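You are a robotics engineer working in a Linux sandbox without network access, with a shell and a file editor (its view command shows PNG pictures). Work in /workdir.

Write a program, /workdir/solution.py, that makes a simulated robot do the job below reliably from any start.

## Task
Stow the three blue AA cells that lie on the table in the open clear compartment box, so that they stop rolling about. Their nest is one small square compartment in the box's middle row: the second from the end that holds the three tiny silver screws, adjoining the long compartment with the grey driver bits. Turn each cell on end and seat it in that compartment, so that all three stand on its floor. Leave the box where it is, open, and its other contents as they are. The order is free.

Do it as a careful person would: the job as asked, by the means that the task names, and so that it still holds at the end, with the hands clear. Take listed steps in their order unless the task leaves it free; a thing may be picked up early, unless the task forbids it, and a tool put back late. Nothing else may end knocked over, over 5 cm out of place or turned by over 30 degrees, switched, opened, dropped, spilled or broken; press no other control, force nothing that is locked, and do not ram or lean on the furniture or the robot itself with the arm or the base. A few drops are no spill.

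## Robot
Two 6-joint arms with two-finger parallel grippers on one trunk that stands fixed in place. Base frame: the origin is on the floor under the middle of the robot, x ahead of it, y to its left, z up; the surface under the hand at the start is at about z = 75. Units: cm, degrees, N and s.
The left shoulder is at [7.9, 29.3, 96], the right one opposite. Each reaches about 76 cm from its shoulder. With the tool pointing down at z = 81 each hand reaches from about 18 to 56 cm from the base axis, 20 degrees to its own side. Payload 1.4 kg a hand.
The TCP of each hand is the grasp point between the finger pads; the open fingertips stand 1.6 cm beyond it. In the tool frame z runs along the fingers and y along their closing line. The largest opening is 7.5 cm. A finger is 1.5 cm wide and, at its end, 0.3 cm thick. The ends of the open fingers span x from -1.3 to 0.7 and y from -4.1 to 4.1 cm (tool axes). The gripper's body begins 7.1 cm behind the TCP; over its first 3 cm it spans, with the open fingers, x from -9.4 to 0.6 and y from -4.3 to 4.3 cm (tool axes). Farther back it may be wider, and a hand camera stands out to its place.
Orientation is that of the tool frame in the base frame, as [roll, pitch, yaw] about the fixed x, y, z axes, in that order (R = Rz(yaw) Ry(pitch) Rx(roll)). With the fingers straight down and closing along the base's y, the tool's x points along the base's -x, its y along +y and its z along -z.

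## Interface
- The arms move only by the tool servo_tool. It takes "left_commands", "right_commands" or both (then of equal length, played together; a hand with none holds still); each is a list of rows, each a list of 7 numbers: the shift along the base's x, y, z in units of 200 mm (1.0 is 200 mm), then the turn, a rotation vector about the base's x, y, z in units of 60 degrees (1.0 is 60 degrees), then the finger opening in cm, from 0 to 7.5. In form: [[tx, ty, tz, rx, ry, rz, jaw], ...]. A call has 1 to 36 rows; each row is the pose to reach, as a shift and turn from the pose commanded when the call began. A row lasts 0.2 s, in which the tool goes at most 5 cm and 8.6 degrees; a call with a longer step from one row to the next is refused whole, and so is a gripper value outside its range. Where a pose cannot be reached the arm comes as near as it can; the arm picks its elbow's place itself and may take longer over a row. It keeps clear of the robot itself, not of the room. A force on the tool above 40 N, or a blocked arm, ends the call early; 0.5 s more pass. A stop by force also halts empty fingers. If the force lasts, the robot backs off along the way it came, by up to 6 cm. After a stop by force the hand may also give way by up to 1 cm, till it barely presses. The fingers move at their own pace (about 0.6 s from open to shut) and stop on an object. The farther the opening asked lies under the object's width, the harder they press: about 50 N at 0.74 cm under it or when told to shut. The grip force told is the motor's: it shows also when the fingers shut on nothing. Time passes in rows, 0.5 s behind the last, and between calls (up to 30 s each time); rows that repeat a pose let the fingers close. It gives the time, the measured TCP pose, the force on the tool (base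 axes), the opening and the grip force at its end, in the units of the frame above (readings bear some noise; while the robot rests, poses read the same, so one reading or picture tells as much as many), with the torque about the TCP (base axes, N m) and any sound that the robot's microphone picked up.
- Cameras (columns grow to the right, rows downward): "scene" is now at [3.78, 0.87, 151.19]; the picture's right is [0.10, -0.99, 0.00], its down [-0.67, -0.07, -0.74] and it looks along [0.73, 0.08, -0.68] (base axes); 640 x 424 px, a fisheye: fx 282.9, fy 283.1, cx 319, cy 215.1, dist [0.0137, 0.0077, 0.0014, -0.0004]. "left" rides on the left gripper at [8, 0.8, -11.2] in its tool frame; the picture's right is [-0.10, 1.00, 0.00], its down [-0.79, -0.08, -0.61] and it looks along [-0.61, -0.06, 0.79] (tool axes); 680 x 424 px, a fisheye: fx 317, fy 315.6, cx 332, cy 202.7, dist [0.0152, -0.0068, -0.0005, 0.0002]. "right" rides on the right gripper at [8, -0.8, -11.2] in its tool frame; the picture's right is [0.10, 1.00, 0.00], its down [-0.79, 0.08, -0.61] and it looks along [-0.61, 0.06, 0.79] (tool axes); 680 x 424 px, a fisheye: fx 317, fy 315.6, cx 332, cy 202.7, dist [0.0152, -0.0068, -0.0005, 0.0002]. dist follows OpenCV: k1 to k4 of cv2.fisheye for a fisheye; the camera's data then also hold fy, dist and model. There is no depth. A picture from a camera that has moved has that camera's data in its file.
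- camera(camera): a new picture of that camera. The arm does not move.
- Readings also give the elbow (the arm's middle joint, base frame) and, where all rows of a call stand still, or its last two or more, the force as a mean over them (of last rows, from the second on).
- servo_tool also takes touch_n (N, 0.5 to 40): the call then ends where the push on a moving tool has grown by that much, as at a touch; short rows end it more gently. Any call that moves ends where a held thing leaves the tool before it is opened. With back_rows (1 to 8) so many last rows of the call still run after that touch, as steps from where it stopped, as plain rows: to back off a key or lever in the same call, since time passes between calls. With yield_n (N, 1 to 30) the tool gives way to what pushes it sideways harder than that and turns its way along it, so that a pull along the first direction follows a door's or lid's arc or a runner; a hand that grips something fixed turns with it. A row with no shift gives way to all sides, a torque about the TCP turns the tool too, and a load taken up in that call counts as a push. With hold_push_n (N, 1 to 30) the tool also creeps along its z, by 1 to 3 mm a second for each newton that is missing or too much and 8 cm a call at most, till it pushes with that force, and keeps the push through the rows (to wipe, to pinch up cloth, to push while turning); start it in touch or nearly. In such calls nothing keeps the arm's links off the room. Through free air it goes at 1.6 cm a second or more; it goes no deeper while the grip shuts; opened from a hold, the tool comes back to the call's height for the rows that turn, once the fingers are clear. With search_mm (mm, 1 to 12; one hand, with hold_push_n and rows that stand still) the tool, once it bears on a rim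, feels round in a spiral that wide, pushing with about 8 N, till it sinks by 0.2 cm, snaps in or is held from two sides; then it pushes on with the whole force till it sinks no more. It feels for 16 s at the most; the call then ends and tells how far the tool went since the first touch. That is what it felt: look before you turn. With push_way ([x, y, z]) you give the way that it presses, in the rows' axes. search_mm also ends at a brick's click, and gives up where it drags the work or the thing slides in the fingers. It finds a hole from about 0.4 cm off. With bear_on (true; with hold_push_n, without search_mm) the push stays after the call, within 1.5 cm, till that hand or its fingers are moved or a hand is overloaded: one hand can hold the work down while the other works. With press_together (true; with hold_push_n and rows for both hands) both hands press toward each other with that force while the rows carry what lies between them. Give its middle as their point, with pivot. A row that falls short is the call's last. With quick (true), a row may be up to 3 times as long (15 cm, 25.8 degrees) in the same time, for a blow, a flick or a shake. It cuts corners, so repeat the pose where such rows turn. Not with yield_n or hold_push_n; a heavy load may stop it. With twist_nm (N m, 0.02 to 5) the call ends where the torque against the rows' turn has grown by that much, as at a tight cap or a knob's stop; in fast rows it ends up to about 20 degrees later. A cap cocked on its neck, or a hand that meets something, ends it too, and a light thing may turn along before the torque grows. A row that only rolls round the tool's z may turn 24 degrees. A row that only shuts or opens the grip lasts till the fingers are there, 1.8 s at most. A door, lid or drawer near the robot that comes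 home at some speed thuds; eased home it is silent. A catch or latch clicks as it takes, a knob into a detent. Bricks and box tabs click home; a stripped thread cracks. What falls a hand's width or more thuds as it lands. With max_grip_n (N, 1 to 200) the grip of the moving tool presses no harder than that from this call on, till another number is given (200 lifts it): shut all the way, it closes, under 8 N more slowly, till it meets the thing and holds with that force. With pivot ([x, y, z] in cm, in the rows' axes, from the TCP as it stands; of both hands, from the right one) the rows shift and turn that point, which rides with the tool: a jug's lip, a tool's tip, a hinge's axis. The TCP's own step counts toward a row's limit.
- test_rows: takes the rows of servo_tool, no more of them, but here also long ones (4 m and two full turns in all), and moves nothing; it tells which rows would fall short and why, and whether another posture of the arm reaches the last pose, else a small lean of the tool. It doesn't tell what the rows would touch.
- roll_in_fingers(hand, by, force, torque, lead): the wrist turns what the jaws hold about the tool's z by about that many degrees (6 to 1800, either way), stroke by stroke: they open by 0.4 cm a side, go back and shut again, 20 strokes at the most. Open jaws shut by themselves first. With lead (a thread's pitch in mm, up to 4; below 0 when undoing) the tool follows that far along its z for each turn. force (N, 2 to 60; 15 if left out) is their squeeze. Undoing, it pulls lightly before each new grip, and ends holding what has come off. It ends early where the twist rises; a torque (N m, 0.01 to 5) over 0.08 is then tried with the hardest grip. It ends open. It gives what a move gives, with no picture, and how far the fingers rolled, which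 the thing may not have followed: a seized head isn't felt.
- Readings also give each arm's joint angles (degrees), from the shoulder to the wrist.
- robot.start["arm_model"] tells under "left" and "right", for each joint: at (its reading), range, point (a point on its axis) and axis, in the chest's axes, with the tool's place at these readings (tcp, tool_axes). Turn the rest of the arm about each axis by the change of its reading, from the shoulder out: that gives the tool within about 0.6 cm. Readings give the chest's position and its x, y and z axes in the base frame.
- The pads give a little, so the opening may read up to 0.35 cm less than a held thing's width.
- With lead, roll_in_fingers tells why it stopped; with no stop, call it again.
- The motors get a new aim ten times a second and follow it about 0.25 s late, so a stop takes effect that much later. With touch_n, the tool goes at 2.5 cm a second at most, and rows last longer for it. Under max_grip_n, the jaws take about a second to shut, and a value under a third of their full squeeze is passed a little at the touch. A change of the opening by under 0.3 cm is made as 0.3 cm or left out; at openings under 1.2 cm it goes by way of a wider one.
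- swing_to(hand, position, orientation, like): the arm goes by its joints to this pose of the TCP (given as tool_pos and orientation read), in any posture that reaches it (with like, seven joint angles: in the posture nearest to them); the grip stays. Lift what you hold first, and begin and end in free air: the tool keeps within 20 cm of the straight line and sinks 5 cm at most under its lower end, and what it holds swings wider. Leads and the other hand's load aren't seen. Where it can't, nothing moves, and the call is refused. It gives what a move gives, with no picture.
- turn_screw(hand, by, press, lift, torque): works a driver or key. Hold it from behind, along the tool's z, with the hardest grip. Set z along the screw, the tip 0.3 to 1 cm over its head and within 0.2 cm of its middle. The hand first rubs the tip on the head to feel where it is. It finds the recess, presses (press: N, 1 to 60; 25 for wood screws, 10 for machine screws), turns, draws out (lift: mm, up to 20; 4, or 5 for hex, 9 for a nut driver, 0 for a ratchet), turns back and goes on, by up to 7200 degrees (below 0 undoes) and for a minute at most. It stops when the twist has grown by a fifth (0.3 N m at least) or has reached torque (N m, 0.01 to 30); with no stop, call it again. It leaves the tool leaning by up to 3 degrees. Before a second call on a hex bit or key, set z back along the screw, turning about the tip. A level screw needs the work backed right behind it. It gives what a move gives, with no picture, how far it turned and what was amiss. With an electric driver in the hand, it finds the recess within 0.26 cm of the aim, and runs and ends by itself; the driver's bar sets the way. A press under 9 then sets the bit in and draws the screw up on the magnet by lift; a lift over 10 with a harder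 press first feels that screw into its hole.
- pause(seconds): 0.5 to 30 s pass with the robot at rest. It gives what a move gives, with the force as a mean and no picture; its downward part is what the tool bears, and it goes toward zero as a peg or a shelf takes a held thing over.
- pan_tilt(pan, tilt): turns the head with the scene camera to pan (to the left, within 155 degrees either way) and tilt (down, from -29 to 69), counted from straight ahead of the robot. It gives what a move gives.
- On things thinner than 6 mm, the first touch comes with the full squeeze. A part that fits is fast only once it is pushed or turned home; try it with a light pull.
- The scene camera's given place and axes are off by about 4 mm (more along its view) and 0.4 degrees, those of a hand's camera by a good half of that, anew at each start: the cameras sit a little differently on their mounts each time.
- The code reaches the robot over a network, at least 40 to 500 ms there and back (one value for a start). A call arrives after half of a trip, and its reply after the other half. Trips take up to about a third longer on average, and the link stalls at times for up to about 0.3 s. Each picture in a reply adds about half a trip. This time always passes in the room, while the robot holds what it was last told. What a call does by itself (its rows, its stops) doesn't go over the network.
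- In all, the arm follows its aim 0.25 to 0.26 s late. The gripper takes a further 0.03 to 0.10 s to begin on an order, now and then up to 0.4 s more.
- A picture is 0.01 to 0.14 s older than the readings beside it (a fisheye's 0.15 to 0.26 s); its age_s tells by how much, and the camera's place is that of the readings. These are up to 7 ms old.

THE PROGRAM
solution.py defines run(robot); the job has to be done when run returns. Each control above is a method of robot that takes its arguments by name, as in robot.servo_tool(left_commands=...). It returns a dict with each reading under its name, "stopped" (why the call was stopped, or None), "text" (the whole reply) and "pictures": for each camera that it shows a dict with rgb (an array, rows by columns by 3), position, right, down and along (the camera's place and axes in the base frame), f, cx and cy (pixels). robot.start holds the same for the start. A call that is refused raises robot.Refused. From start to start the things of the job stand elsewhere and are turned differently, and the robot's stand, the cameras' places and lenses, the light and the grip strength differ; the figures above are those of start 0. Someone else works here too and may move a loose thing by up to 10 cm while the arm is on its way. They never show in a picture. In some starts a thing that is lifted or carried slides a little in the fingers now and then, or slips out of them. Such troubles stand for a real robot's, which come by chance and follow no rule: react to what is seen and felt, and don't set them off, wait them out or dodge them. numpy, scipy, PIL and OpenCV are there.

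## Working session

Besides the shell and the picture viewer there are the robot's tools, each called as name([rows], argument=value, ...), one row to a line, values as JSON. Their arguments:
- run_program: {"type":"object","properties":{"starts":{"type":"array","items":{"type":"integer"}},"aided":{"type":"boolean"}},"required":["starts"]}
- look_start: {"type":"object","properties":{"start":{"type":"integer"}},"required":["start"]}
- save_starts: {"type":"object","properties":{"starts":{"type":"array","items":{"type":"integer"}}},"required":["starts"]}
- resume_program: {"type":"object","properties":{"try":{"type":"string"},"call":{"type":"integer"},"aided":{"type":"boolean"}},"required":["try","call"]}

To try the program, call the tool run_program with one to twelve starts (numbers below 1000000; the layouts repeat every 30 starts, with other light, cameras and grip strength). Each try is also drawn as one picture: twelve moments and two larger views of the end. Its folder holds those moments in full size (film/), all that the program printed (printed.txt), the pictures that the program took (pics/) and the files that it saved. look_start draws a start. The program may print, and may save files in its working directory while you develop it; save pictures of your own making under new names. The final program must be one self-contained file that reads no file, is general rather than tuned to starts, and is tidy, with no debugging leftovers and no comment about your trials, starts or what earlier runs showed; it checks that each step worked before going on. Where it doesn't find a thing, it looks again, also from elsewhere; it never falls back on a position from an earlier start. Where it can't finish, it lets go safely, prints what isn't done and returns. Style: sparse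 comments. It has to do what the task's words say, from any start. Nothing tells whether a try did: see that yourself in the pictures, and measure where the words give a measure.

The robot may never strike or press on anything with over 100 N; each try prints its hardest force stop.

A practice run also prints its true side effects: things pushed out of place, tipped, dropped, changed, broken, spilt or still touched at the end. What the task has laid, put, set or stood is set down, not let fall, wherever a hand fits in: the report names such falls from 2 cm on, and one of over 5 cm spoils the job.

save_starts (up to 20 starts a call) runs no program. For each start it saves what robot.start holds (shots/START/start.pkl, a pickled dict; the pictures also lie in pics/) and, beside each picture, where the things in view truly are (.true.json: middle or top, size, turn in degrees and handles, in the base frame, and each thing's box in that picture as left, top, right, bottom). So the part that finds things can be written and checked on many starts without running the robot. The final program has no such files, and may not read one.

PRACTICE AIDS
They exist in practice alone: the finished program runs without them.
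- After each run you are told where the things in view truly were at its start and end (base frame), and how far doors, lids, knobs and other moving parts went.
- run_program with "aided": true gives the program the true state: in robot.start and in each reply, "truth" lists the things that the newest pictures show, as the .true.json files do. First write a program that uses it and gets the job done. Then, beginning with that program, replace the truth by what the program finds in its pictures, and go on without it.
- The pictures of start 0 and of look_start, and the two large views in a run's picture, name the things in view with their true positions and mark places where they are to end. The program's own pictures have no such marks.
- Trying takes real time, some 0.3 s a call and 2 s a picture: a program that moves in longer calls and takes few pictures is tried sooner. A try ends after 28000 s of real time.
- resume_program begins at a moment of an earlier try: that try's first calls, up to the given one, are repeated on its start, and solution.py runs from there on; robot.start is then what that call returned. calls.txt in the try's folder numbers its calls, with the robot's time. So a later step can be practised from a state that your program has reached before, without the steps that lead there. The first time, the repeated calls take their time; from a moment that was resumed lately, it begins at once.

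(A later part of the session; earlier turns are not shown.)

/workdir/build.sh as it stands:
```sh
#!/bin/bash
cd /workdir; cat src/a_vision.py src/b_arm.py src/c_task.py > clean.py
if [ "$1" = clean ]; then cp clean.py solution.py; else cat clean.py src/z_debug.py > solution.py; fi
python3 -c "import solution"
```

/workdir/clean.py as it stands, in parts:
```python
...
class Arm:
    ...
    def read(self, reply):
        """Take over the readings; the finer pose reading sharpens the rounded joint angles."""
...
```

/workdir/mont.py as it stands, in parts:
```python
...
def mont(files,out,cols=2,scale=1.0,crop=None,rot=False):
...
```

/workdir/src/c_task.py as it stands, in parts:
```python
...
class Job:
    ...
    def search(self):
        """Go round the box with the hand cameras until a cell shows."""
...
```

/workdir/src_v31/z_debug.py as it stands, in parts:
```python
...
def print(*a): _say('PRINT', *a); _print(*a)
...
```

run_program(starts=[1020,1021,1022,1023,1024,1025,1026,1027,1028,1029])

```text
start 1020: the program ran to its end; ended at 509 s after 322 calls; force stops 0; side effects: none; picture: runs/032_start1020/film.png
truly, at the start (base frame, cm): aa battery middle [39.0, 33.8, 75.7], turned 122.0 degrees; spare compartment top [48.0, -6.6, 75.2], turned 90.0 degrees; aa battery middle [50.1, -25.8, 75.7], turned 69.0 degrees; aa battery middle [49.6, 17.4, 75.7], turned -69.0 degrees; bit holder middle [40.9, -5.1, 75.6], turned 88.0 degrees; flat driver bit middle [42.1, -7.4, 75.5], turned -90.0 degrees; cross driver bit middle [42.1, -6.4, 75.5], turned -92.0 degrees; nylon wing screw middle [40.7, 7.8, 75.5], turned -90.0 degrees; nylon wing screw middle [40.5, 6.9, 75.5], turned 90.0 degrees; steel bolt middle [40.8,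 0.7, 75.4], turned 96.0 degrees; black screw middle [42.4, -0.7, 75.5], turned 83.0 degrees; nylon wing screw middle [40.7, 6.0, 75.5], turned -90.0 degrees; steel bolt middle [40.5, 1.1, 75.4], turned -83.0 degrees; nylon wing screw middle [40.5, 5.1, 75.5], turned 90.0 degrees; steel bolt middle [40.7, 2.2, 75.4], turned 94.0 degrees; brass bolt middle [41.1, 2.8, 75.4], turned -88.0 degrees
truly, at the end (base frame, cm): aa battery middle [48.0, -5.8, 77.7], turned 164.0 degrees; spare compartment top [48.0, -6.6, 75.2], turned 90.0 degrees; aa battery middle [47.1, -7.7, 77.7], turned 164.0 degrees; aa battery middle [49.0, -7.6, 77.7], turned 164.0 degrees; rudder middle [63.4, 60.7, 90.6], turned to 0.0 degrees (shut 0.0, open 25.0); nylon wing screw middle [40.7, 7.8, 75.5], turned -90.0 degrees; pliers middle [65.8, -41.7, 75.8], turned -118.0 degrees; nylon wing screw middle [40.5, 6.9, 75.5], turned 90.0 degrees; elevator middle [64.1, 60.9, 84.2], turned to -0.0 degrees (shut 0.0, open 25.0); flat driver bit middle [42.1, -7.4, 75.5], turned -90.0 degrees; nylon wing screw middle [40.7, 6.0, 75.5], turned -90.0 degrees; cross driver bit middle [42.1, -6.4, 75.5], turned -92.0 degrees; nylon wing screw middle [40.5, 5.1, 75.5], turned 90.0 degrees
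truly, parts that move: rudder turns from 0 (shut) to 25 (open) degrees: 0 at the start, 0 to 0 on the way, 0 at the end; elevator turns from 0 (shut) to 25 (open) degrees: -0 at the start, -0 to -0 on the way, -0 at the end; compartment box lid turns from 0 (shut) to 181 (open) degrees: 181 at the start, 181 to 181 on the way, 181 at the end; left box catch turns from 0 (shut) to 80 (open) degrees: 80 at the start, 80 to 80 on the way, 80 at the end
Setback: the jaws missed the cell

start 1021: the program ran to its end; ended at 588 s after 331 calls; force stops 0; side effects: none; picture: runs/032_start1021/film.png
truly, at the start (base frame, cm): aa battery middle [49.3, 12.8, 75.7], turned 149.0 degrees; spare compartment top [47.9, -16.6, 75.2], turned 90.0 degrees; aa battery middle [49.3, -45.3, 75.7], turned 86.0 degrees; aa battery middle [31.5, 4.0, 75.7], turned -93.0 degrees; flat driver bit middle [42.1, -17.4, 75.5], turned -90.0 degrees; cross driver bit middle [42.1, -16.4, 75.5], turned -92.0 degrees; bit holder middle [40.9, -15.1, 75.6], turned 88.0 degrees; servo lead hank middle [54.6, -20.2, 76.7], turned 90.0 degrees; black screw middle [42.4, -10.7, 75.5], turned 83.0 degrees; steel bolt middle [40.8, -9.3, 75.4], turned 96.0 degrees; steel bolt middle [40.5, -8.9, 75.4], turned -83.0 degrees; compartment box middle [46.8, -10.0, 76.9], turned 90.0 degrees; steel bolt middle [40.7, -7.8, 75.4], turned 94.0 degrees; brass bolt middle [41.1, -7.2, 75.4], turned -88.0 degrees; servo lead hank middle [54.6, -13.9, 76.4], turned 90.0 degrees; steel bolt middle [40.8, -6.3, 75.4], turned 89.0 degrees
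truly, at the end (base frame, cm): aa battery middle [48.1, -15.5, 77.7], turned 164.0 degrees; spare compartment top [48.0, -16.6, 75.2], turned 90.0 degrees; aa battery middle [46.8, -17.4, 77.7], turned 164.0 degrees; aa battery middle [49.2, -17.4, 77.7], turned 164.0 degrees; short screw middle [40.6, -21.8, 75.4], turned 141.0 degrees; short screw middle [42.7, -21.5, 75.4], turned -6.0 degrees; short screw middle [41.8, -20.6, 75.4], turned -82.0 degrees; flat driver bit middle [42.1, -17.4, 75.5], turned -90.0 degrees; rudder middle [63.4, 50.7, 90.6], turned to 0.0 degrees (shut 0.0, open 25.0); cross driver bit middle [42.1, -16.4, 75.5], turned -92.0 degrees; bit holder middle [40.9, -15.1, 75.6], turned 88.0 degrees; elevator middle [64.1, 50.9, 84.2], turned to -0.0 degrees (shut 0.0, open 25.0); black screw middle [40.0, -12.2, 75.5], turned 44.0 degrees; servo lead hank middle [54.6, -20.2, 76.7], turned 90.0 degrees; black screw middle [42.5, -10.7, 75.5], turned 83.0 degrees; steel bolt middle [40.8, -9.3, 75.5], turned 96.0 degrees
truly, parts that move: rudder turns from 0 (shut) to 25 (open) degrees: 0 at the start, 0 to 0 on the way, 0 at the end; elevator turns from 0 (shut) to 25 (open) degrees: -0 at the start, -0 to -0 on the way, -0 at the end; servo tester power button slides from 0 (shut) to 2 (open) mm: -0 at the start, -0 to -0 on the way, -0 at the end; servo tester knob turns from -120 (shut) to 120 (open) degrees: -120 at the start, -120 to -120 on the way, -120 at the end; kitchen scale tare button slides from 0 (shut) to 2 (open) mm: -0 at the start, -0 to -0 on the way, -0 at the end

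start 1022: the program ran to its end; ended at 527 s after 293 calls; force stops 0; side effects: none; picture: runs/032_start1022/film.png
truly, at the start (base frame, cm): aa battery middle [54.3, 24.3, 75.7], turned -29.0 degrees; spare compartment top [53.0, -11.6, 75.2], turned 90.0 degrees; aa battery middle [56.0, -29.0, 75.7], turned -55.0 degrees; aa battery middle [40.1, 21.0, 75.7], turned 93.0 degrees; bit holder middle [45.9, -10.1, 75.6], turned 88.0 degrees; steel bolt middle [45.5, -3.9, 75.4], turned -83.0 degrees; steel bolt middle [45.7, -2.8, 75.4], turned 94.0 degrees; cross driver bit middle [47.1, -11.4, 75.5], turned -92.0 degrees; flat driver bit middle [47.1, -12.4, 75.5], turned -90.0 degrees; steel bolt middle [45.8, -1.3, 75.4], turned 89.0 degrees; nylon wing screw middle [45.5, 0.1, 75.5], turned 90.0 degrees; nylon wing screw middle [45.5, 1.9, 75.5], turned 90.0 degrees; nylon wing screw middle [45.7, 1.0, 75.5], turned -90.0 degrees; nylon wing screw middle [45.7, 2.8, 75.5], turned -90.0 degrees; compartment box middle [51.8, -5.0, 76.9], turned 90.0 degrees; servo lead hank middle [59.6, -8.9, 76.4], turned 90.0 degrees
truly, at the end (base frame, cm): aa battery middle [52.6, -10.4, 77.7], turned 139.0 degrees; spare compartment top [53.0, -11.6, 75.2], turned 90.0 degrees; aa battery middle [52.0, -12.6, 77.7], turned 164.0 degrees; aa battery middle [54.2, -12.4, 77.7], turned 164.0 degrees; rudder middle [68.4, 55.7, 90.6], turned to 0.0 degrees (shut 0.0, open 25.0); flat driver bit middle [47.1, -12.4, 75.5], turned -90.0 degrees; cross driver bit middle [47.1, -11.4, 75.5], turned -92.0 degrees; bit holder middle [46.0, -10.1, 75.7], turned 88.0 degrees; elevator middle [69.1, 55.9, 84.2], turned to -0.0 degrees (shut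 0.0, open 25.0); black screw middle [45.0, -7.2, 75.5], turned 44.0 degrees
truly, parts that move: rudder turns from 0 (shut) to 25 (open) degrees: 0 at the start, 0 to 0 on the way, 0 at the end; compartment box lid turns from 0 (shut) to 181 (open) degrees: 181 at the start, 181 to 181 on the way, 181 at the end; left box catch turns from 0 (shut) to 80 (open) degrees: 80 at the start, 80 to 80 on the way, 80 at the end; elevator turns from 0 (shut) to 25 (open) degrees: -0 at the start, -0 to -0 on the way, -0 at the end

start 1023: the program ran to its end; ended at 432 s after 266 calls; force stops 0; side effects: none; picture: runs/032_start1023/film.png
truly, at the start (base frame, cm): aa battery middle [64.6, 20.0, 75.7], turned 161.0 degrees; spare compartment top [52.9, -11.6, 75.2], turned 90.0 degrees; aa battery middle [36.8, -29.4, 75.7], turned -66.0 degrees; aa battery middle [37.0, 8.3, 75.7], turned 121.0 degrees; bit holder middle [45.9, -10.1, 75.6], turned 88.0 degrees; flat driver bit middle [47.1, -12.4, 75.5], turned -90.0 degrees; cross driver bit middle [47.1, -11.4, 75.5], turned -92.0 degrees; steel bolt middle [45.5, -3.9, 75.4], turned -83.0 degrees; nylon wing screw middle [45.5, 0.1, 75.5], turned 90.0 degrees; nylon wing screw middle [45.5, 1.9, 75.5], turned 90.0 degrees; compartment box middle [51.8, -5.0, 76.9], turned 90.0 degrees; nylon wing screw middle [45.7, 2.8, 75.5], turned -90.0 degrees; servo lead hank middle [59.6, -15.2, 76.7], turned 90.0 degrees; servo lead hank middle [59.6, -8.9, 76.4], turned 90.0 degrees; servo lead hank middle [59.6, -1.0, 76.4], turned 90.0 degrees; rudder middle [68.4, 55.7, 90.6], turned to 0.0 degrees (shut 0.0, open 25.0)
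truly, at the end (base frame, cm): aa battery middle [52.6, -10.4, 77.7], turned 164.0 degrees; spare compartment top [53.0, -11.6, 75.2], turned 90.0 degrees; aa battery middle [52.0, -12.6, 77.7], turned 164.0 degrees; aa battery middle [54.1, -12.5, 77.7], turned 164.0 degrees; flat driver bit middle [47.1, -12.4, 75.5], turned -90.0 degrees; cross driver bit middle [47.1, -11.4, 75.5], turned -92.0 degrees; bit holder middle [46.0, -10.1, 75.6], turned 88.0 degrees; rudder middle [68.4, 55.7, 90.6], turned to 0.0 degrees (shut 0.0, open 25.0); hex nut middle [44.6, 6.6, 75.4], turned 130.0 degrees
truly, parts that move: rudder turns from 0 (shut) to 25 (open) degrees: 0 at the start, 0 to 0 on the way, 0 at the end; compartment box lid turns from 0 (shut) to 181 (open) degrees: 181 at the start, 181 to 181 on the way, 181 at the end

start 1024: the program ran to its end; ended at 557 s after 298 calls; force stops 0; side effects: none; picture: runs/032_start1024/film.png
truly, at the start (base frame, cm): aa battery middle [57.6, 19.3, 75.7], turned -20.0 degrees; spare compartment top [47.9, -16.6, 75.2], turned 90.0 degrees; aa battery middle [32.3, -38.2, 75.7], turned 137.0 degrees; aa battery middle [38.4, 8.0, 75.7], turned -62.0 degrees; bit holder middle [40.9, -15.1, 75.6], turned 88.0 degrees; flat driver bit middle [42.1, -17.4, 75.5], turned -90.0 degrees; cross driver bit middle [42.1, -16.4, 75.5], turned -92.0 degrees; steel bolt middle [40.8, -9.3, 75.4], turned 96.0 degrees; steel bolt middle [40.5, -8.9, 75.4], turned -83.0 degrees; steel bolt middle [40.7, -7.8, 75.4], turned 94.0 degrees; brass bolt middle [41.1, -7.2, 75.4], turned -88.0 degrees; steel bolt middle [40.8, -6.3, 75.4], turned 89.0 degrees; compartment box middle [46.8, -10.0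, 76.9], turned 90.0 degrees; nylon wing screw middle [40.5, -4.9, 75.5], turned 90.0 degrees; nylon wing screw middle [40.7, -4.0, 75.5], turned -90.0 degrees; nylon wing screw middle [40.5, -3.1, 75.5], turned 90.0 degrees
truly, at the end (base frame, cm): aa battery middle [48.0, -15.8, 77.7], turned 131.0 degrees; spare compartment top [48.0, -16.6, 75.2], turned 90.0 degrees; aa battery middle [46.9, -17.6, 77.7], turned 164.0 degrees; aa battery middle [49.0, -17.5, 77.7], turned 164.0 degrees; flat driver bit middle [42.1, -17.4, 75.5], turned -90.0 degrees; rudder middle [63.4, 50.7, 90.6], turned to 0.0 degrees (shut 0.0, open 25.0); cross driver bit middle [42.1, -16.4, 75.5], turned -92.0 degrees; bit holder middle [41.0, -15.1, 75.6], turned 88.0 degrees; elevator middle [64.1, 50.9, 84.2], turned to -0.0 degrees (shut 0.0, open 25.0); servo lead hank middle [54.6, -20.2, 76.7], turned 90.0 degrees; steel bolt middle [40.8, -9.3, 75.4], turned 97.0 degrees; steel bolt middle [40.7, -7.8, 75.4], turned 94.0 degrees; compartment box middle [46.8, -10.0, 76.9], turned 90.0 degrees; tail wheel middle [65.8, 50.6, 76.3], turned to -0.0 degrees (shut 0.0, open 360.0); servo lead hank middle [54.6, -13.9, 76.4], turned 90.0 degrees
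truly, parts that move: rudder turns from 0 (shut) to 25 (open) degrees: 0 at the start, 0 to 0 on the way, 0 at the end; elevator turns from 0 (shut) to 25 (open) degrees: -0 at the start, -0 to -0 on the way, -0 at the end; tail wheel turns from 0 (shut) to 360 (open) degrees: -0 at the start, -0 to -0 on the way, -0 at the end; compartment box lid turns from 0 (shut) to 181 (open) degrees: 181 at the start, 181 to 181 on the way, 181 at the end

start 1025: the program ran to its end; ended at 470 s after 296 calls; force stops 0; side effects: none; picture: runs/032_start1025/film.png
truly, at the start (base frame, cm): aa battery middle [61.0, 16.2, 75.7], turned 111.0 degrees; spare compartment top [52.9, -11.6, 75.2], turned 90.0 degrees; aa battery middle [53.0, -31.7, 75.7], turned -13.0 degrees; aa battery middle [48.1, 26.4, 75.7], turned 173.0 degrees; bit holder middle [45.9, -10.1, 75.6], turned 88.0 degrees; flat driver bit middle [47.1, -12.4, 75.5], turned -90.0 degrees; cross driver bit middle [47.1, -11.4, 75.5], turned -92.0 degrees; steel bolt middle [45.8, -4.3, 75.4], turned 96.0 degrees; steel bolt middle [45.5, -3.9, 75.4], turned -83.0 degrees; steel bolt middle [45.7, -2.8, 75.4], turned 94.0 degrees; brass bolt middle [46.1, -2.2, 75.4], turned -88.0 degrees; steel bolt middle [45.8, -1.3, 75.4], turned 89.0 degrees; nylon wing screw middle [45.5, 0.1, 75.5], turned 90.0 degrees; compartment box middle [51.8, -5.0, 76.9], turned 90.0 degrees; nylon wing screw middle [45.7, 1.0, 75.5], turned -90.0 degrees; nylon wing screw middle [45.5, 1.9, 75.5], turned 90.0 degrees
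truly, at the end (base frame, cm): aa battery middle [54.3, -12.5, 77.7], turned 164.0 degrees; spare compartment top [53.0, -11.6, 75.2], turned 90.0 degrees; aa battery middle [52.1, -12.5, 77.7], turned 164.0 degrees; aa battery middle [52.9, -10.3, 77.7], turned 164.0 degrees; short screw middle [45.6, -16.8, 75.4], turned 141.0 degrees; short screw middle [47.7, -16.5, 75.4], turned -6.0 degrees; short screw middle [46.8, -15.6, 75.4], turned -82.0 degrees; flat driver bit middle [47.1, -12.4, 75.5], turned -90.0 degrees; cross driver bit middle [47.1, -11.4, 75.5], turned -92.0 degrees; bit holder middle [46.0, -10.1, 75.6], turned 88.0 degrees; rudder middle [68.4, 55.7, 90.6], turned to 0.0 degrees (shut 0.0, open 25.0); black screw middle [45.0, -7.2, 75.5], turned 44.0 degrees
truly, parts that move: rudder turns from 0 (shut) to 25 (open) degrees: 0 at the start, 0 to 0 on the way, 0 at the end; compartment box lid turns from 0 (shut) to 181 (open) degrees: 181 at the start, 181 to 181 on the way, 181 at the end

start 1026: the program ran to its end; ended at 440 s after 275 calls; force stops 0; side effects: none; picture: runs/032_start1026/film.png
truly, at the start (base frame, cm): aa battery middle [56.2, 23.1, 75.7], turned -169.0 degrees; spare compartment top [52.9, -11.6, 75.2], turned 90.0 degrees; aa battery middle [43.2, -23.8, 75.7], turned 63.0 degrees; aa battery middle [43.3, 23.7, 75.7], turned 71.0 degrees; bit holder middle [45.9, -10.1, 75.6], turned 88.0 degrees; flat driver bit middle [47.1, -12.4, 75.5], turned -90.0 degrees; cross driver bit middle [47.1, -11.4, 75.5], turned -92.0 degrees; steel bolt middle [45.7, -2.8, 75.4], turned 94.0 degrees; steel bolt middle [45.8, -1.3, 75.4], turned 89.0 degrees; nylon wing screw middle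 [45.5, 0.1, 75.5], turned 90.0 degrees; compartment box middle [51.8, -5.0, 76.9], turned 90.0 degrees; nylon wing screw middle [45.7, 1.0, 75.5], turned -90.0 degrees; nylon wing screw middle [45.5, 1.9, 75.5], turned 90.0 degrees; nylon wing screw middle [45.7, 2.8, 75.5], turned -90.0 degrees; servo lead hank middle [59.6, -15.2, 76.7], turned 90.0 degrees; servo lead hank middle [59.6, -8.9, 76.4], turned 90.0 degrees
truly, at the end (base frame, cm): aa battery middle [51.9, -10.4, 77.7], turned 164.0 degrees; spare compartment top [53.0, -11.6, 75.2], turned 90.0 degrees; aa battery middle [52.0, -12.8, 77.7], turned 164.0 degrees; aa battery middle [53.9, -12.3, 77.7], turned 164.0 degrees; flat driver bit middle [47.1, -12.4, 75.5], turned -90.0 degrees; cross driver bit middle [47.1, -11.4, 75.5], turned -92.0 degrees; bit holder middle [46.0, -10.1, 75.7], turned 88.0 degrees; hex nut middle [44.6, 6.6, 75.4], turned 130.0 degrees; rudder middle [68.4, 55.7, 90.6], turned to 0.0 degrees (shut 0.0, open 25.0); hex nut middle [46.2, 7.0, 75.4], turned 176.0 degrees
truly, parts that move: rudder turns from 0 (shut) to 25 (open) degrees: 0 at the start, 0 to 0 on the way, 0 at the end; compartment box lid turns from 0 (shut) to 181 (open) degrees: 181 at the start, 181 to 181 on the way, 181 at the end; kitchen scale tare button slides from 0 (shut) to 2 (open) mm: -0 at the start, -0 to -0 on the way, -0 at the end; servo tester knob turns from -120 (shut) to 120 (open) degrees: -120 at the start, -120 to -120 on the way, -120 at the end

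start 1027: the program ran to its end; ended at 541 s after 292 calls; force stops 0; side effects: none; picture: runs/032_start1027/film.png
truly, at the start (base frame, cm): aa battery middle [54.0, 26.1, 75.7], turned 49.0 degrees; spare compartment top [48.0, -6.6, 75.2], turned 90.0 degrees; aa battery middle [53.0, -32.2, 75.7], turned -158.0 degrees; aa battery middle [34.6, 32.7, 75.7], turned -140.0 degrees; bit holder middle [40.9, -5.1, 75.6], turned 88.0 degrees; flat driver bit middle [42.1, -7.4, 75.5], turned -90.0 degrees; cross driver bit middle [42.1, -6.4, 75.5], turned -92.0 degrees; steel bolt middle [40.8, 0.7, 75.4], turned 96.0 degrees; steel bolt middle [40.5, 1.1, 75.4], turned -83.0 degrees; steel bolt middle [40.7, 2.2, 75.4], turned 94.0 degrees; steel bolt middle [40.8, 3.7, 75.4], turned 89.0 degrees; nylon wing screw middle [40.5, 5.1, 75.5], turned 90.0 degrees; compartment box middle [46.8, 0.0, 76.9], turned 90.0 degrees; nylon wing screw middle [40.7, 6.0, 75.5], turned -90.0 degrees; nylon wing screw middle [40.5, 6.9, 75.5], turned 90.0 degrees; nylon wing screw middle [40.7, 7.8, 75.5], turned -90.0 degrees
truly, at the end (base frame, cm): aa battery middle [48.1, -5.5, 77.7], turned 164.0 degrees; spare compartment top [48.0, -6.6, 75.2], turned 90.0 degrees; aa battery middle [46.9, -7.4, 77.7], turned 164.0 degrees; aa battery middle [49.1, -7.5, 77.7], turned 164.0 degrees; hex nut middle [39.6, 11.6, 75.4], turned 130.0 degrees; hex nut middle [41.2, 12.0, 75.4], turned 176.0 degrees; hex nut middle [39.6, 9.9, 75.4], turned 107.0 degrees; rudder middle [63.4, 60.7, 90.6], turned to 0.0 degrees (shut 0.0, open 25.0); nylon wing screw middle [40.7, 7.8, 75.5], turned -90.0 degrees; nylon wing screw middle [40.5, 6.9, 75.5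], turned 90.0 degrees; elevator middle [64.1, 60.9, 84.2], turned to -0.0 degrees (shut 0.0, open 25.0); pliers middle [65.8, -41.7, 75.8], turned -118.0 degrees; flat driver bit middle [42.1, -7.4, 75.5], turned -90.0 degrees; nylon wing screw middle [40.7, 6.0, 75.5], turned -90.0 degrees; nylon wing screw middle [40.5, 5.1, 75.5], turned 90.0 degrees; cross driver bit middle [42.1, -6.4, 75.5], turned -92.0 degrees
truly, parts that move: rudder turns from 0 (shut) to 25 (open) degrees: 0 at the start, 0 to 0 on the way, 0 at the end; elevator turns from 0 (shut) to 25 (open) degrees: -0 at the start, -0 to -0 on the way, -0 at the end; servo tester power button slides from 0 (shut) to 2 (open) mm: -0 at the start, -0 to -0 on the way, -0 at the end; kitchen scale tare button slides from 0 (shut) to 2 (open) mm: -0 at the start, -0 to -0 on the way, -0 at the end; servo tester knob turns from -120 (shut) to 120 (open) degrees: -120 at the start, -120 to -120 on the way, -120 at the end; compartment box lid turns from 0 (shut) to 181 (open) degrees: 181 at the start, 181 to 181 on the way, 181 at the end

start 1028: the program ran to its end; ended at 515 s after 276 calls; force stops 0; side effects: none; picture: runs/032_start1028/film.png
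truly, at the start (base frame, cm): aa battery middle [41.1, 24.9, 75.7], turned -27.0 degrees; spare compartment top [42.9, -11.6, 75.2], turned 90.0 degrees; aa battery middle [28.3, -20.8, 75.7], turned 153.0 degrees; aa battery middle [41.0, 13.0, 75.7], turned 111.0 degrees; hex nut middle [36.2, 5.3, 75.4], turned 153.0 degrees; hex nut middle [34.6, 4.9, 75.4], turned 107.0 degrees; nylon wing screw middle [35.7, 2.8, 75.5], turned -90.0 degrees; bit holder middle [35.9, -10.1, 75.6], turned 88.0 degrees; nylon wing screw middle [35.5, 1.9, 75.5], turned 90.0 degrees; flat driver bit middle [37.1, -12.4, 75.5], turned -90.0 degrees; cross driver bit middle [37.1, -11.4, 75.5], turned -92.0 degrees; black screw middle [35.0, -7.2, 75.5], turned 44.0 degrees; nylon wing screw middle [35.7, 1.0, 75.5], turned -90.0 degrees; nylon wing screw middle [35.5, 0.1, 75.5], turned 90.0 degrees; black screw middle [37.4, -5.7, 75.5], turned 83.0 degrees; steel bolt middle [35.8, -4.3, 75.4], turned 96.0 degrees
truly, at the end (base frame, cm): aa battery middle [43.1, -10.9, 77.7], turned 164.0 degrees; spare compartment top [43.0, -11.6, 75.2], turned 90.0 degrees; aa battery middle [42.0, -12.6, 77.7], turned 164.0 degrees; aa battery middle [44.0, -12.5, 77.7], turned 164.0 degrees; short screw middle [35.6, -16.8, 75.4], turned 141.0 degrees; rudder middle [58.4, 55.7, 90.6], turned to 0.0 degrees (shut 0.0, open 25.0); elevator middle [59.1, 55.9, 84.2], turned to -0.0 degrees (shut 0.0, open 25.0); flat driver bit middle [37.1, -12.4, 75.5], turned -90.0 degrees; cross driver bit middle [37.1, -11.4, 75.5], turned -92.0 degrees; bit holder middle [36.0, -10.1, 75.6], turned 88.0 degrees; pliers middle [60.8, -46.7, 75.8], turned -118.0 degrees; servo lead hank middle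 [49.6, -15.1, 76.7], turned 90.0 degrees; hex nut middle [34.6, 6.6, 75.4], turned 130.0 degrees; hex nut middle [36.2, 7.0, 75.4], turned 176.0 degrees; black screw middle [35.0, -7.2, 75.5], turned 44.0 degrees; tail wheel middle [60.8, 55.6, 76.3], turned to -0.0 degrees (shut 0.0, open 360.0)
truly, parts that move: rudder turns from 0 (shut) to 25 (open) degrees: 0 at the start, 0 to 0 on the way, 0 at the end; elevator turns from 0 (shut) to 25 (open) degrees: -0 at the start, -0 to -0 on the way, -0 at the end; tail wheel turns from 0 (shut) to 360 (open) degrees: -0 at the start, -0 to -0 on the way, -0 at the end

start 1029: the program ran to its end; ended at 518 s after 288 calls; force stops 0; side effects: none; picture: runs/032_start1029/film.png
truly, at the start (base frame, cm): aa battery middle [40.0, 26.8, 75.7], turned 36.0 degrees; spare compartment top [52.9, -11.6, 75.2], turned 90.0 degrees; aa battery middle [57.6, -31.6, 75.7], turned -156.0 degrees; aa battery middle [51.6, 19.2, 75.7], turned -126.0 degrees; bit holder middle [45.9, -10.1, 75.6], turned 88.0 degrees; flat driver bit middle [47.1, -12.4, 75.5], turned -90.0 degrees; cross driver bit middle [47.1, -11.4, 75.5], turned -92.0 degrees; steel bolt middle [45.8, -4.3, 75.4], turned 96.0 degrees; steel bolt middle [45.8, -1.3, 75.4], turned 89.0 degrees; nylon wing screw middle [45.5, 0.1, 75.5], turned 90.0 degrees; compartment box middle [51.8, -5.0, 76.9], turned 90.0 degrees; nylon wing screw middle [45.7, 1.0, 75.5], turned -90.0 degrees; nylon wing screw middle [45.5, 1.9, 75.5], turned 90.0 degrees; nylon wing screw middle [45.7, 2.8, 75.5], turned -90.0 degrees; servo lead hank middle [59.6, -15.2, 76.7], turned 90.0 degrees; servo lead hank middle [59.6, -8.9, 76.4],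 turned 90.0 degrees
truly, at the end (base frame, cm): aa battery middle [52.6, -10.5, 77.7], turned 164.0 degrees; spare compartment top [53.0, -11.6, 75.2], turned 90.0 degrees; aa battery middle [52.1, -12.7, 77.7], turned 164.0 degrees; aa battery middle [54.2, -12.5, 77.7], turned 164.0 degrees; flat driver bit middle [47.1, -12.4, 75.5], turned -90.0 degrees; cross driver bit middle [47.1, -11.4, 75.5], turned -92.0 degrees; bit holder middle [46.0, -10.1, 75.6], turned 88.0 degrees; rudder middle [68.4, 55.7, 90.6], turned to 0.0 degrees (shut 0.0, open 25.0)
truly, parts that move: rudder turns from 0 (shut) to 25 (open) degrees: 0 at the start, 0 to 0 on the way, 0 at the end; compartment box lid turns from 0 (shut) to 181 (open) degrees: 181 at the start, 181 to 181 on the way, 181 at the end; kitchen scale tare button slides from 0 (shut) to 2 (open) mm: -0 at the start, -0 to -0 on the way, -0 at the end; servo tester power button slides from 0 (shut) to 2 (open) mm: -0 at the start, -0 to -0 on the way, -0 at the end; servo tester knob turns from -120 (shut) to 120 (open) degrees: -120 at the start, -120 to -120 on the way, -120 at the end
```

View /workdir/runs/032_start1020/film.png

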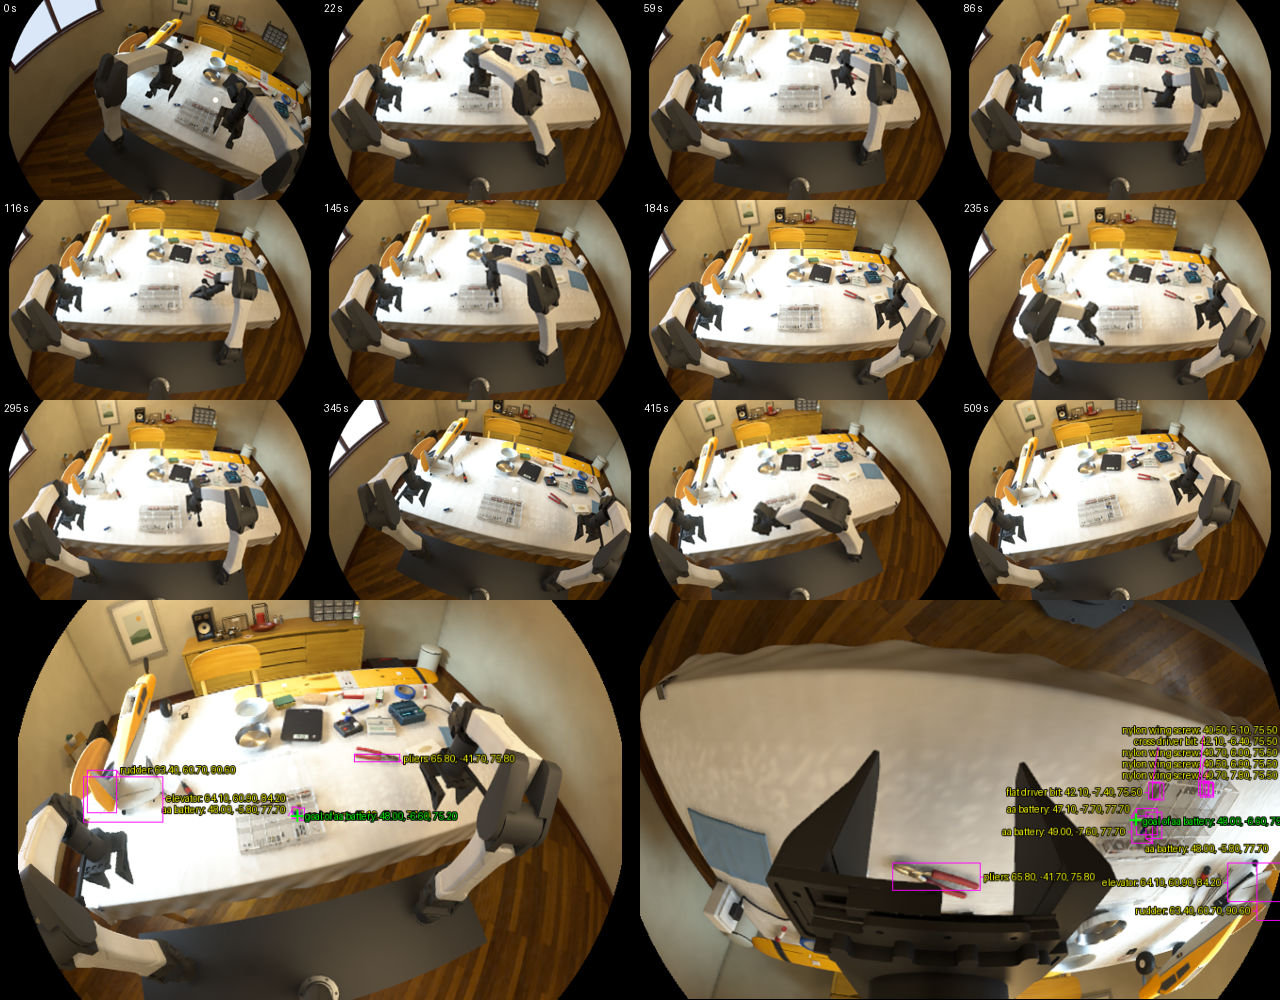

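```bash
cd /workdir && awk '$4!="servo_tool"{printf "%s:%s ", $1, substr($4,1,3)}' runs/032_start1020/calls.txt; echo; ls runs/032_start1020/pics | grep png | tr '\n' ' '; cat mont.py
```

```text
2:swi 4:swi 5:pan 6:pau 7:cam 9:cam 11:cam 13:cam 15:cam 17:cam 19:cam 21:cam 23:cam 25:cam 27:cam 29:cam 31:cam 33:cam 50:cam 52:cam 69:cam 75:cam 82:cam 86:cam 93:cam 95:cam 107:cam 109:cam 111:cam 114:swi 115:pan 116:pau 117:cam 119:cam 121:cam 123:cam 125:cam 127:cam 129:cam 131:cam 150:cam 153:swi 155:cam 157:cam 177:cam 183:cam 187:cam 196:cam 198:cam 209:cam 211:cam 213:cam 216:swi 217:pan 218:pau 219:cam 221:cam 223:cam 225:cam 232:swi 233:pan 234:pau 235:cam 237:cam 239:cam 255:swi 257:cam 259:cam 278:cam 285:cam 289:cam 298:cam 302:cam 315:cam 317:cam 319:cam 322:swi 
000_left.png 000_right.png 000_scene.png 008_scene.png 011_right.png 013_right.png 016_right.png 018_right.png 021_right.png 023_right.png 026_right.png 028_right.png 031_right.png 033_right.png 036_right.png 038_right.png 041_right.png 062_right.png 064_right.png 086_right.png 093_right.png 100_right.png 105_right.png 112_right.png 115_right.png 128_right.png 131_right.png 133_right.png 140_scene.png 142_left.png 144_left.png 147_left.png 149_left.png 151_left.png 154_left.png 156_left.png 177_left.png 183_right.png 185_right.png 207_right.png 214_right.png 218_right.png 228_right.png 230_right.png 242_right.png 244_right.png 246_right.png 253_scene.png 255_left.png 257_left.png 259_left.png 270_scene.png 272_left.png 274_left.png 293_right.png 296_right.png 316_right.png 324_right.png 328_right.png 337_right.png 341_right.png 355_right.png 357_right.png 359_right.png import cv2,sys,numpy as np
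def mont(files,out,cols=2,scale=1.0,crop=None,rot=False):
    ims=[]
    for f in files:
        im=cv2.imread(f) if isinstance(f,str) else f
        if crop: im=im[crop[1]:crop[3],crop[0]:crop[2]]
        if rot: im=im[::-1,::-1].copy()
        im=cv2.resize(im,None,fx=scale,fy=scale,interpolation=cv2.INTER_CUBIC)
        if isinstance(f,str): cv2.putText(im,f.split('/')[-1][:-4],(3,14),0,0.5,(0,255,255),1)
        ims.append(im)
    H=max(i.shape[0] for i in ims);W=max(i.shape[1] for i in ims)
    rows=(len(ims)+cols-1)//cols
    M=np.zeros((rows*H,cols*W,3),np.uint8)
    for k,i in enumerate(ims): M[k//cols*H:k//cols*H+i.shape[0],k%cols*W:k%cols*W+i.shape[1]]=i
    cv2.imwrite(out,M)
if __name__=='__main__':
    mont(sys.argv[3:],'/tmp/v.png',int(sys.argv[1]),float(sys.argv[2]))
```

```bash
cd /workdir && P=runs/032_start1020/pics; python3 mont.py 3 0.65 $P/255_left.png $P/257_left.png $P/259_left.png $P/270_scene.png $P/272_left.png $P/274_left.png; sed -n 219,234p runs/032_start1020/calls.txt | tr '\n' ';'; python3 - <<'E'
import glob,cv2,numpy as np
from mont import mont
ims=[]
for d in sorted(glob.glob('runs/032*')):
    f=sorted(glob.glob(d+'/pics/*_right.png'))[-2]
    im=cv2.imread(f)[0:260,200:460][::-1,::-1].copy(); cv2.putText(im,d[-4:],(4,16),0,.55,(0,0,255),2); ims.append(im)
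mont(ims,'/tmp/w.png',5,1.0)
E
```

```text
219 345.1 s camera;220 348.2 s servo_tool;221 348.2 s camera;222 354.1 s servo_tool;223 354.1 s camera;224 355.1 s servo_tool;225 355.1 s camera;226 356.5 s servo_tool;227 358.9 s servo_tool;228 360.2 s servo_tool;229 361.4 s servo_tool;230 362.9 s servo_tool;231 368.2 s servo_tool;232 368.9 s swing_to;233 370.3 s pan_tilt;234 371.4 s pause;
```

View /tmp/v.png

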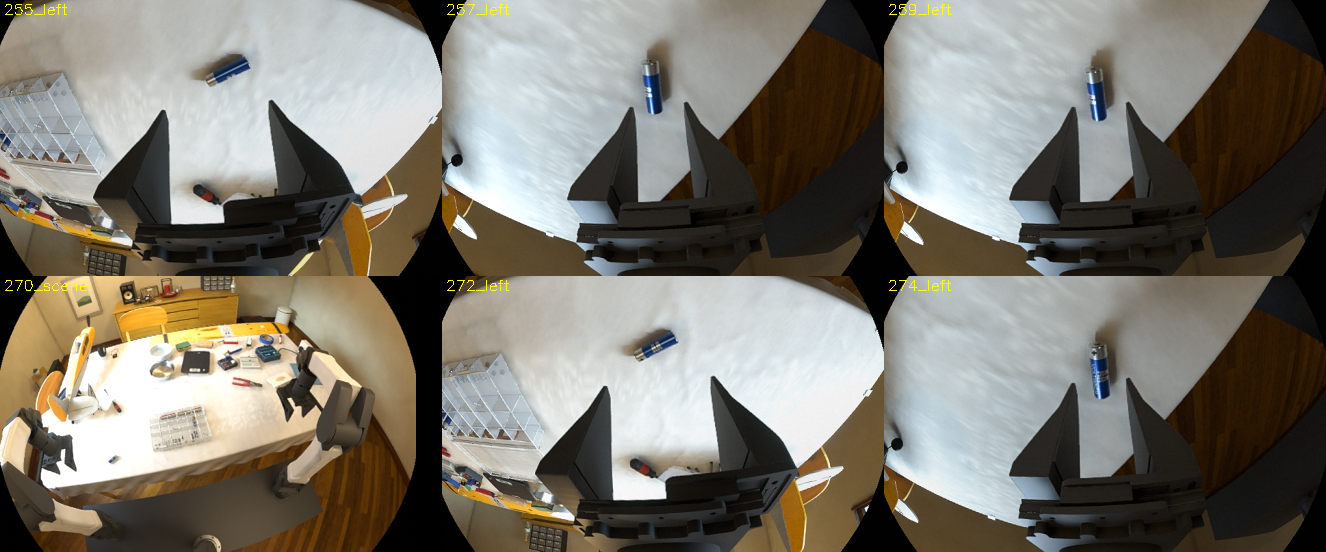

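View /tmp/w.png

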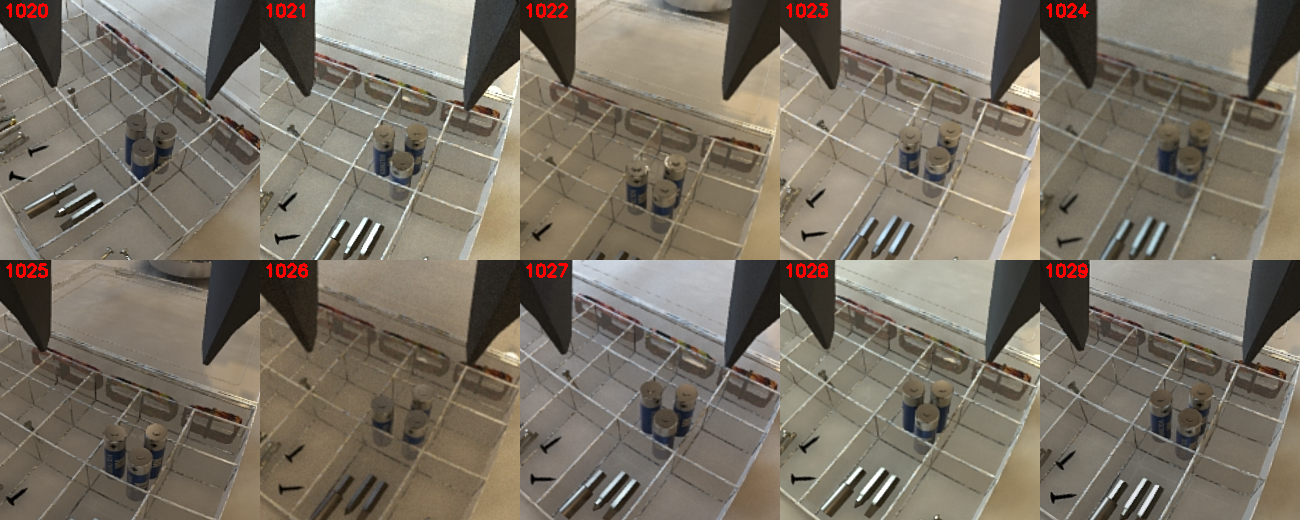

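```bash
cd /workdir && cat > solution.py <<'E'
import numpy as np
def run(robot):
    def show(tag, r): print(tag, r['left_tool_pos'], r['left_orientation'], r['left_wrist_force'], r['left_opening'], r['left_joint angles'])
    def go(d, o, n=2): return robot.servo_tool(left_commands=[[*(np.array(d)*(i+1)/n/20),0,0,0,o] for i in range(n)])
    show('start', robot.start); robot.camera(camera='left')
    for k in range(7): show('down', go([0,0,-0.2], 3.6))
    robot.camera(camera='left')
E
```

```text
(no output)
```

resume_program(try="032_start1020", call=227)

```text
start 1020: the program ran to its end; ended at 366 s after 9 calls; force stops 0; side effects: none; picture: runs/033_start1020/film.png
truly, at the start (base frame, cm): aa battery middle [39.0, 33.8, 75.7], turned 122.0 degrees; spare compartment top [48.0, -6.6, 75.2], turned 90.0 degrees; aa battery middle [50.1, -25.8, 75.7], turned 69.0 degrees; aa battery middle [49.6, 17.4, 75.7], turned -69.0 degrees; bit holder middle [40.9, -5.1, 75.6], turned 88.0 degrees; flat driver bit middle [42.1, -7.4, 75.5], turned -90.0 degrees; cross driver bit middle [42.1, -6.4, 75.5], turned -92.0 degrees; nylon wing screw middle [40.7, 7.8, 75.5], turned -90.0 degrees; nylon wing screw middle [40.5, 6.9, 75.5], turned 90.0 degrees; steel bolt middle [40.8, 0.7, 75.4], turned 96.0 degrees; black screw middle [42.4, -0.7, 75.5], turned 83.0 degrees; nylon wing screw middle [40.7, 6.0, 75.5], turned -90.0 degrees; steel bolt middle [40.5, 1.1, 75.4], turned -83.0 degrees; nylon wing screw middle [40.5, 5.1, 75.5], turned 90.0 degrees; steel bolt middle [40.7, 2.2, 75.4], turned 94.0 degrees; brass bolt middle [41.1, 2.8, 75.4], turned -88.0 degrees
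truly, at the end (base frame, cm): aa battery middle [39.0, 33.8, 75.7], turned 122.0 degrees; spare compartment top [48.0, -6.6, 75.2], turned 90.0 degrees; aa battery middle [47.1, -7.7, 77.7], turned 166.0 degrees; aa battery middle [49.0, -7.6, 77.7], turned 167.0 degrees; nylon wing screw middle [40.7, 7.8, 75.5], turned -90.0 degrees; nylon wing screw middle [40.5, 6.9, 75.5], turned 90.0 degrees; nylon wing screw middle [40.7, 6.0, 75.5], turned -90.0 degrees; nylon wing screw middle [40.5, 5.1, 75.5], turned 90.0 degrees; steel bolt middle [40.8, 3.7, 75.4], turned 89.0 degrees; cross screwdriver middle [75.5, 35.6, 75.7], turned 120.0 degrees; steel bolt middle [40.7, 2.2, 75.4], turned 94.0 degrees; steel bolt middle [40.5, 1.1, 75.4], turned -83.0 degrees; steel bolt middle [40.8, 0.7, 75.4], turned 96.0 degrees; servo lead hank middle [54.6, 4.0, 76.4], turned 90.0 degrees; compartment box middle [46.8, 0.0, 76.9], turned 90.0 degrees; zip bag middle [75.6, 39.4, 75.7]
truly, parts that move: rudder turns from 0 (shut) to 25 (open) degrees: 0 at the start, 0 to 0 on the way, 0 at the end; elevator turns from 0 (shut) to 25 (open) degrees: -0 at the start, -0 to -0 on the way, -0 at the end; compartment box lid turns from 0 (shut) to 181 (open) degrees: 181 at the start, 181 to 181 on the way, 181 at the end; tail wheel turns from 0 (shut) to 360 (open) degrees: -0 at the start, -0 to -0 on the way, -0 at the end
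start [39.29, 32.87, 77.26] [177.7, 2.3, -59.9] [0.4, -0.8, 1.7] 3.59 [-11.4, 29.3, 0.0, 118.6, 35.0, 91.4, 108.8]
down [39.15, 32.86, 77.06] [177.6, 2.3, -59.9] [0.6, 0.0, 2.0] 3.59 [-11.4, 29.5, 0.0, 119.0, 34.5, 91.4, 108.8]
down [39.15, 32.9, 76.81] [177.5, 2.3, -59.8] [-0.7, -1.3, 1.6] 3.59 [-11.5, 29.9, 0.0, 119.0, 34.1, 91.4, 108.8]
down [39.24, 32.88, 76.58] [177.6, 2.3, -59.8] [0.4, 0.0, 1.6] 3.59 [-11.4, 30.4, 0.0, 119.0, 33.6, 91.4, 108.8]
down [39.25, 32.91, 76.43] [177.7, 2.2, -59.8] [0.6, -1.0, 1.6] 3.59 [-11.5, 30.6, 0.0, 119.1, 33.2, 91.4, 108.8]
down [39.25, 32.87, 76.27] [177.7, 2.2, -59.8] [1.0, 1.0, 1.7] 3.59 [-11.4, 30.8, 0.0, 119.2, 32.9, 91.4, 108.8]
down [39.26, 32.87, 76.27] [177.7, 2.2, -59.8] [-1.4, -0.9, 4.7] 3.59 [-11.4, 30.9, 0.0, 119.1, 32.9, 91.3, 108.8]
down [39.25, 32.9, 76.26] [177.5, 2.0, -59.7] [-2.8, -1.3, 4.6] 3.59 [-11.6, 30.9, 0.0, 119.1, 32.9, 91.1, 108.7]
```

```bash
cd /workdir && ./build.sh clean
```

```text
(no output)
```

```bash
cd /workdir && cat > t40.py <<'E'
import glob,re,sys,numpy as np
rows=[]
for d in sorted(sum([glob.glob(f'runs/{r}*') for r in sys.argv[1:]],[])):
    try: T=open(d+'/dbg.txt').read().split('\n')
    except OSError: continue
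    fix=None;g=None
    for l in T:
        m=re.search(r'fix ([\d.-]+) \[(.*?)\]',l)
        if m: fix=(float(m[1]),any(abs(float(x))>0 for x in m[2].split()))
        m=re.search(r'obs . .*loc \[(.*?)\]',l)
        if m: oz=float(m[1].split()[2])
        m=re.search(r'grip 0 ([\d.]+) tip \[(.*?)\]',l)
        if m: g=(float(m[1]),[float(x) for x in m[2].split()],fix,oz)
        m=re.search(r'carry (.) .*tilt (-?\d+)',l)
        if m: c=(m[1],int(m[2]))
        m=re.search(r'down \[(.*?)\]',l)
        if m and g and g[1][2]<76 and c[1]>=0: rows.append((float(m[1].split()[2]),d[5:],c,g)); g=None
for key in ('l','r'):
    for f in (0,1):
        z=[r[0]+r[3][1][2]-75 for r in rows if r[2][0]==key and r[3][2][1]==f]
        if z: print(key,'fix' if f else 'nofix',len(z),np.percentile(z,[0,10,50,90,100]).round(2))
for r in sorted(rows,key=lambda r:-r[0])[:10]: print(r)
for r in sorted(rows,key=lambda r:r[0])[:3]: print(r)
E
python3 t40.py 017 018 019 020 023 024 028 031
```

```text
l nofix 77 [-0.5  -0.11  0.06  0.27  0.45]
l fix 15 [-0.27 -0.01  0.06  0.26  0.35]
r nofix 31 [-0.06  0.06  0.17  0.26  0.31]
r fix 20 [-0.01  0.04  0.16  0.33  0.34]
(0.31, '024_start136', ('l', 0), (1.33, [-3.46, 26.27, 75.14], (0.59, False), 75.62))
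(0.23, '020_start23', ('l', 0), (1.3, [-7.11, 43.0, 75.06], (0.0, False), 75.63))
(0.18, '024_start135', ('r', 0), (1.31, [-14.16, 15.61, 75.12], (0.0, False), 75.61))
(0.16, '024_start133', ('l', 0), (1.32, [-2.26, 31.17, 75.19], (0.68, True), 75.6))
(0.15, '020_start20', ('l', 0), (1.31, [-9.41, 32.79, 75.19], (0.62, False), 75.61))
(0.14, '018_start10', ('l', 0), (1.31, [2.0, 27.76, 75.22], (0.47, False), 75.61))
(0.14, '023_start26', ('r', 0), (1.31, [-16.21, -1.75, 75.15], (0.86, True), 75.65))
(0.12, '017_start3', ('l', 42), (1.29, [12.61, 25.36, 75.24], (0.48, False), 75.67))
(0.12, '024_start137', ('r', 0), (1.33, [-15.55, 2.32, 75.22], (0.93, True), 75.65))
(0.08, '028_start143', ('l', 0), (1.31, [-1.53, 29.81, 75.24], (0.42, False), 75.64))
(-0.63, '018_start7', ('l', 0), (1.3, [6.79, 25.45, 75.13], (0.0, False), 75.65))
(-0.5, '023_start26', ('l', 0), (1.31, [2.61, 23.6, 75.23], (0.82, True), 75.66))
(-0.4, '019_start5', ('l', 42), (1.29, [9.24, 21.01, 75.29], (0.59, False), 75.67))
```

```bash
cd /workdir && ./build.sh
```

```text
(no output)
```

run_program(starts=[1020], aided=true)

```text
start 1020: the program ran to its end; ended at 430 s after 273 calls; force stops 0; side effects: none; picture: runs/034_start1020/film.png
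truly, at the start (base frame, cm): aa battery middle [39.0, 33.8, 75.7], turned 122.0 degrees; spare compartment top [48.0, -6.6, 75.2], turned 90.0 degrees; aa battery middle [50.1, -25.8, 75.7], turned 69.0 degrees; aa battery middle [49.6, 17.4, 75.7], turned -69.0 degrees; bit holder middle [40.9, -5.1, 75.6], turned 88.0 degrees; flat driver bit middle [42.1, -7.4, 75.5], turned -90.0 degrees; cross driver bit middle [42.1, -6.4, 75.5], turned -92.0 degrees; nylon wing screw middle [40.7, 7.8, 75.5], turned -90.0 degrees; nylon wing screw middle [40.5, 6.9, 75.5], turned 90.0 degrees; steel bolt middle [40.8, 0.7, 75.4], turned 96.0 degrees; black screw middle [42.4, -0.7, 75.5], turned 83.0 degrees; nylon wing screw middle [40.7, 6.0, 75.5], turned -90.0 degrees; steel bolt middle [40.5, 1.1, 75.4], turned -83.0 degrees; nylon wing screw middle [40.5, 5.1, 75.5], turned 90.0 degrees; steel bolt middle [40.7, 2.2, 75.4], turned 94.0 degrees; brass bolt middle [41.1, 2.8, 75.4], turned -88.0 degrees
truly, at the end (base frame, cm): aa battery middle [48.0, -5.7, 77.7], turned 164.0 degrees; spare compartment top [48.0, -6.6, 75.2], turned 90.0 degrees; aa battery middle [47.1, -7.5, 77.7], turned 164.0 degrees; aa battery middle [49.1, -7.6, 77.7], turned 164.0 degrees; hex nut middle [39.6, 11.6, 75.4], turned 130.0 degrees; hex nut middle [39.6, 9.9, 75.4], turned 107.0 degrees; rudder middle [63.4, 60.7, 90.6], turned to 0.0 degrees (shut 0.0, open 25.0); nylon wing screw middle [40.7, 7.8, 75.5], turned -90.0 degrees; elevator middle [64.1, 60.9, 84.2], turned to -0.0 degrees (shut 0.0, open 25.0); nylon wing screw middle [40.5, 6.9, 75.5], turned 90.0 degrees; flat driver bit middle [42.1, -7.4, 75.5], turned -90.0 degrees; nylon wing screw middle [40.7, 6.0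, 75.5], turned -90.0 degrees; pliers middle [65.8, -41.7, 75.8], turned -118.0 degrees; nylon wing screw middle [40.5, 5.1, 75.5], turned 90.0 degrees; cross driver bit middle [42.1, -6.4, 75.5], turned -92.0 degrees
truly, parts that move: rudder turns from 0 (shut) to 25 (open) degrees: 0 at the start, 0 to 0 on the way, 0 at the end; elevator turns from 0 (shut) to 25 (open) degrees: -0 at the start, -0 to -0 on the way, -0 at the end; compartment box lid turns from 0 (shut) to 181 (open) degrees: 181 at the start, 181 to 181 on the way, 181 at the end
seated 3
```

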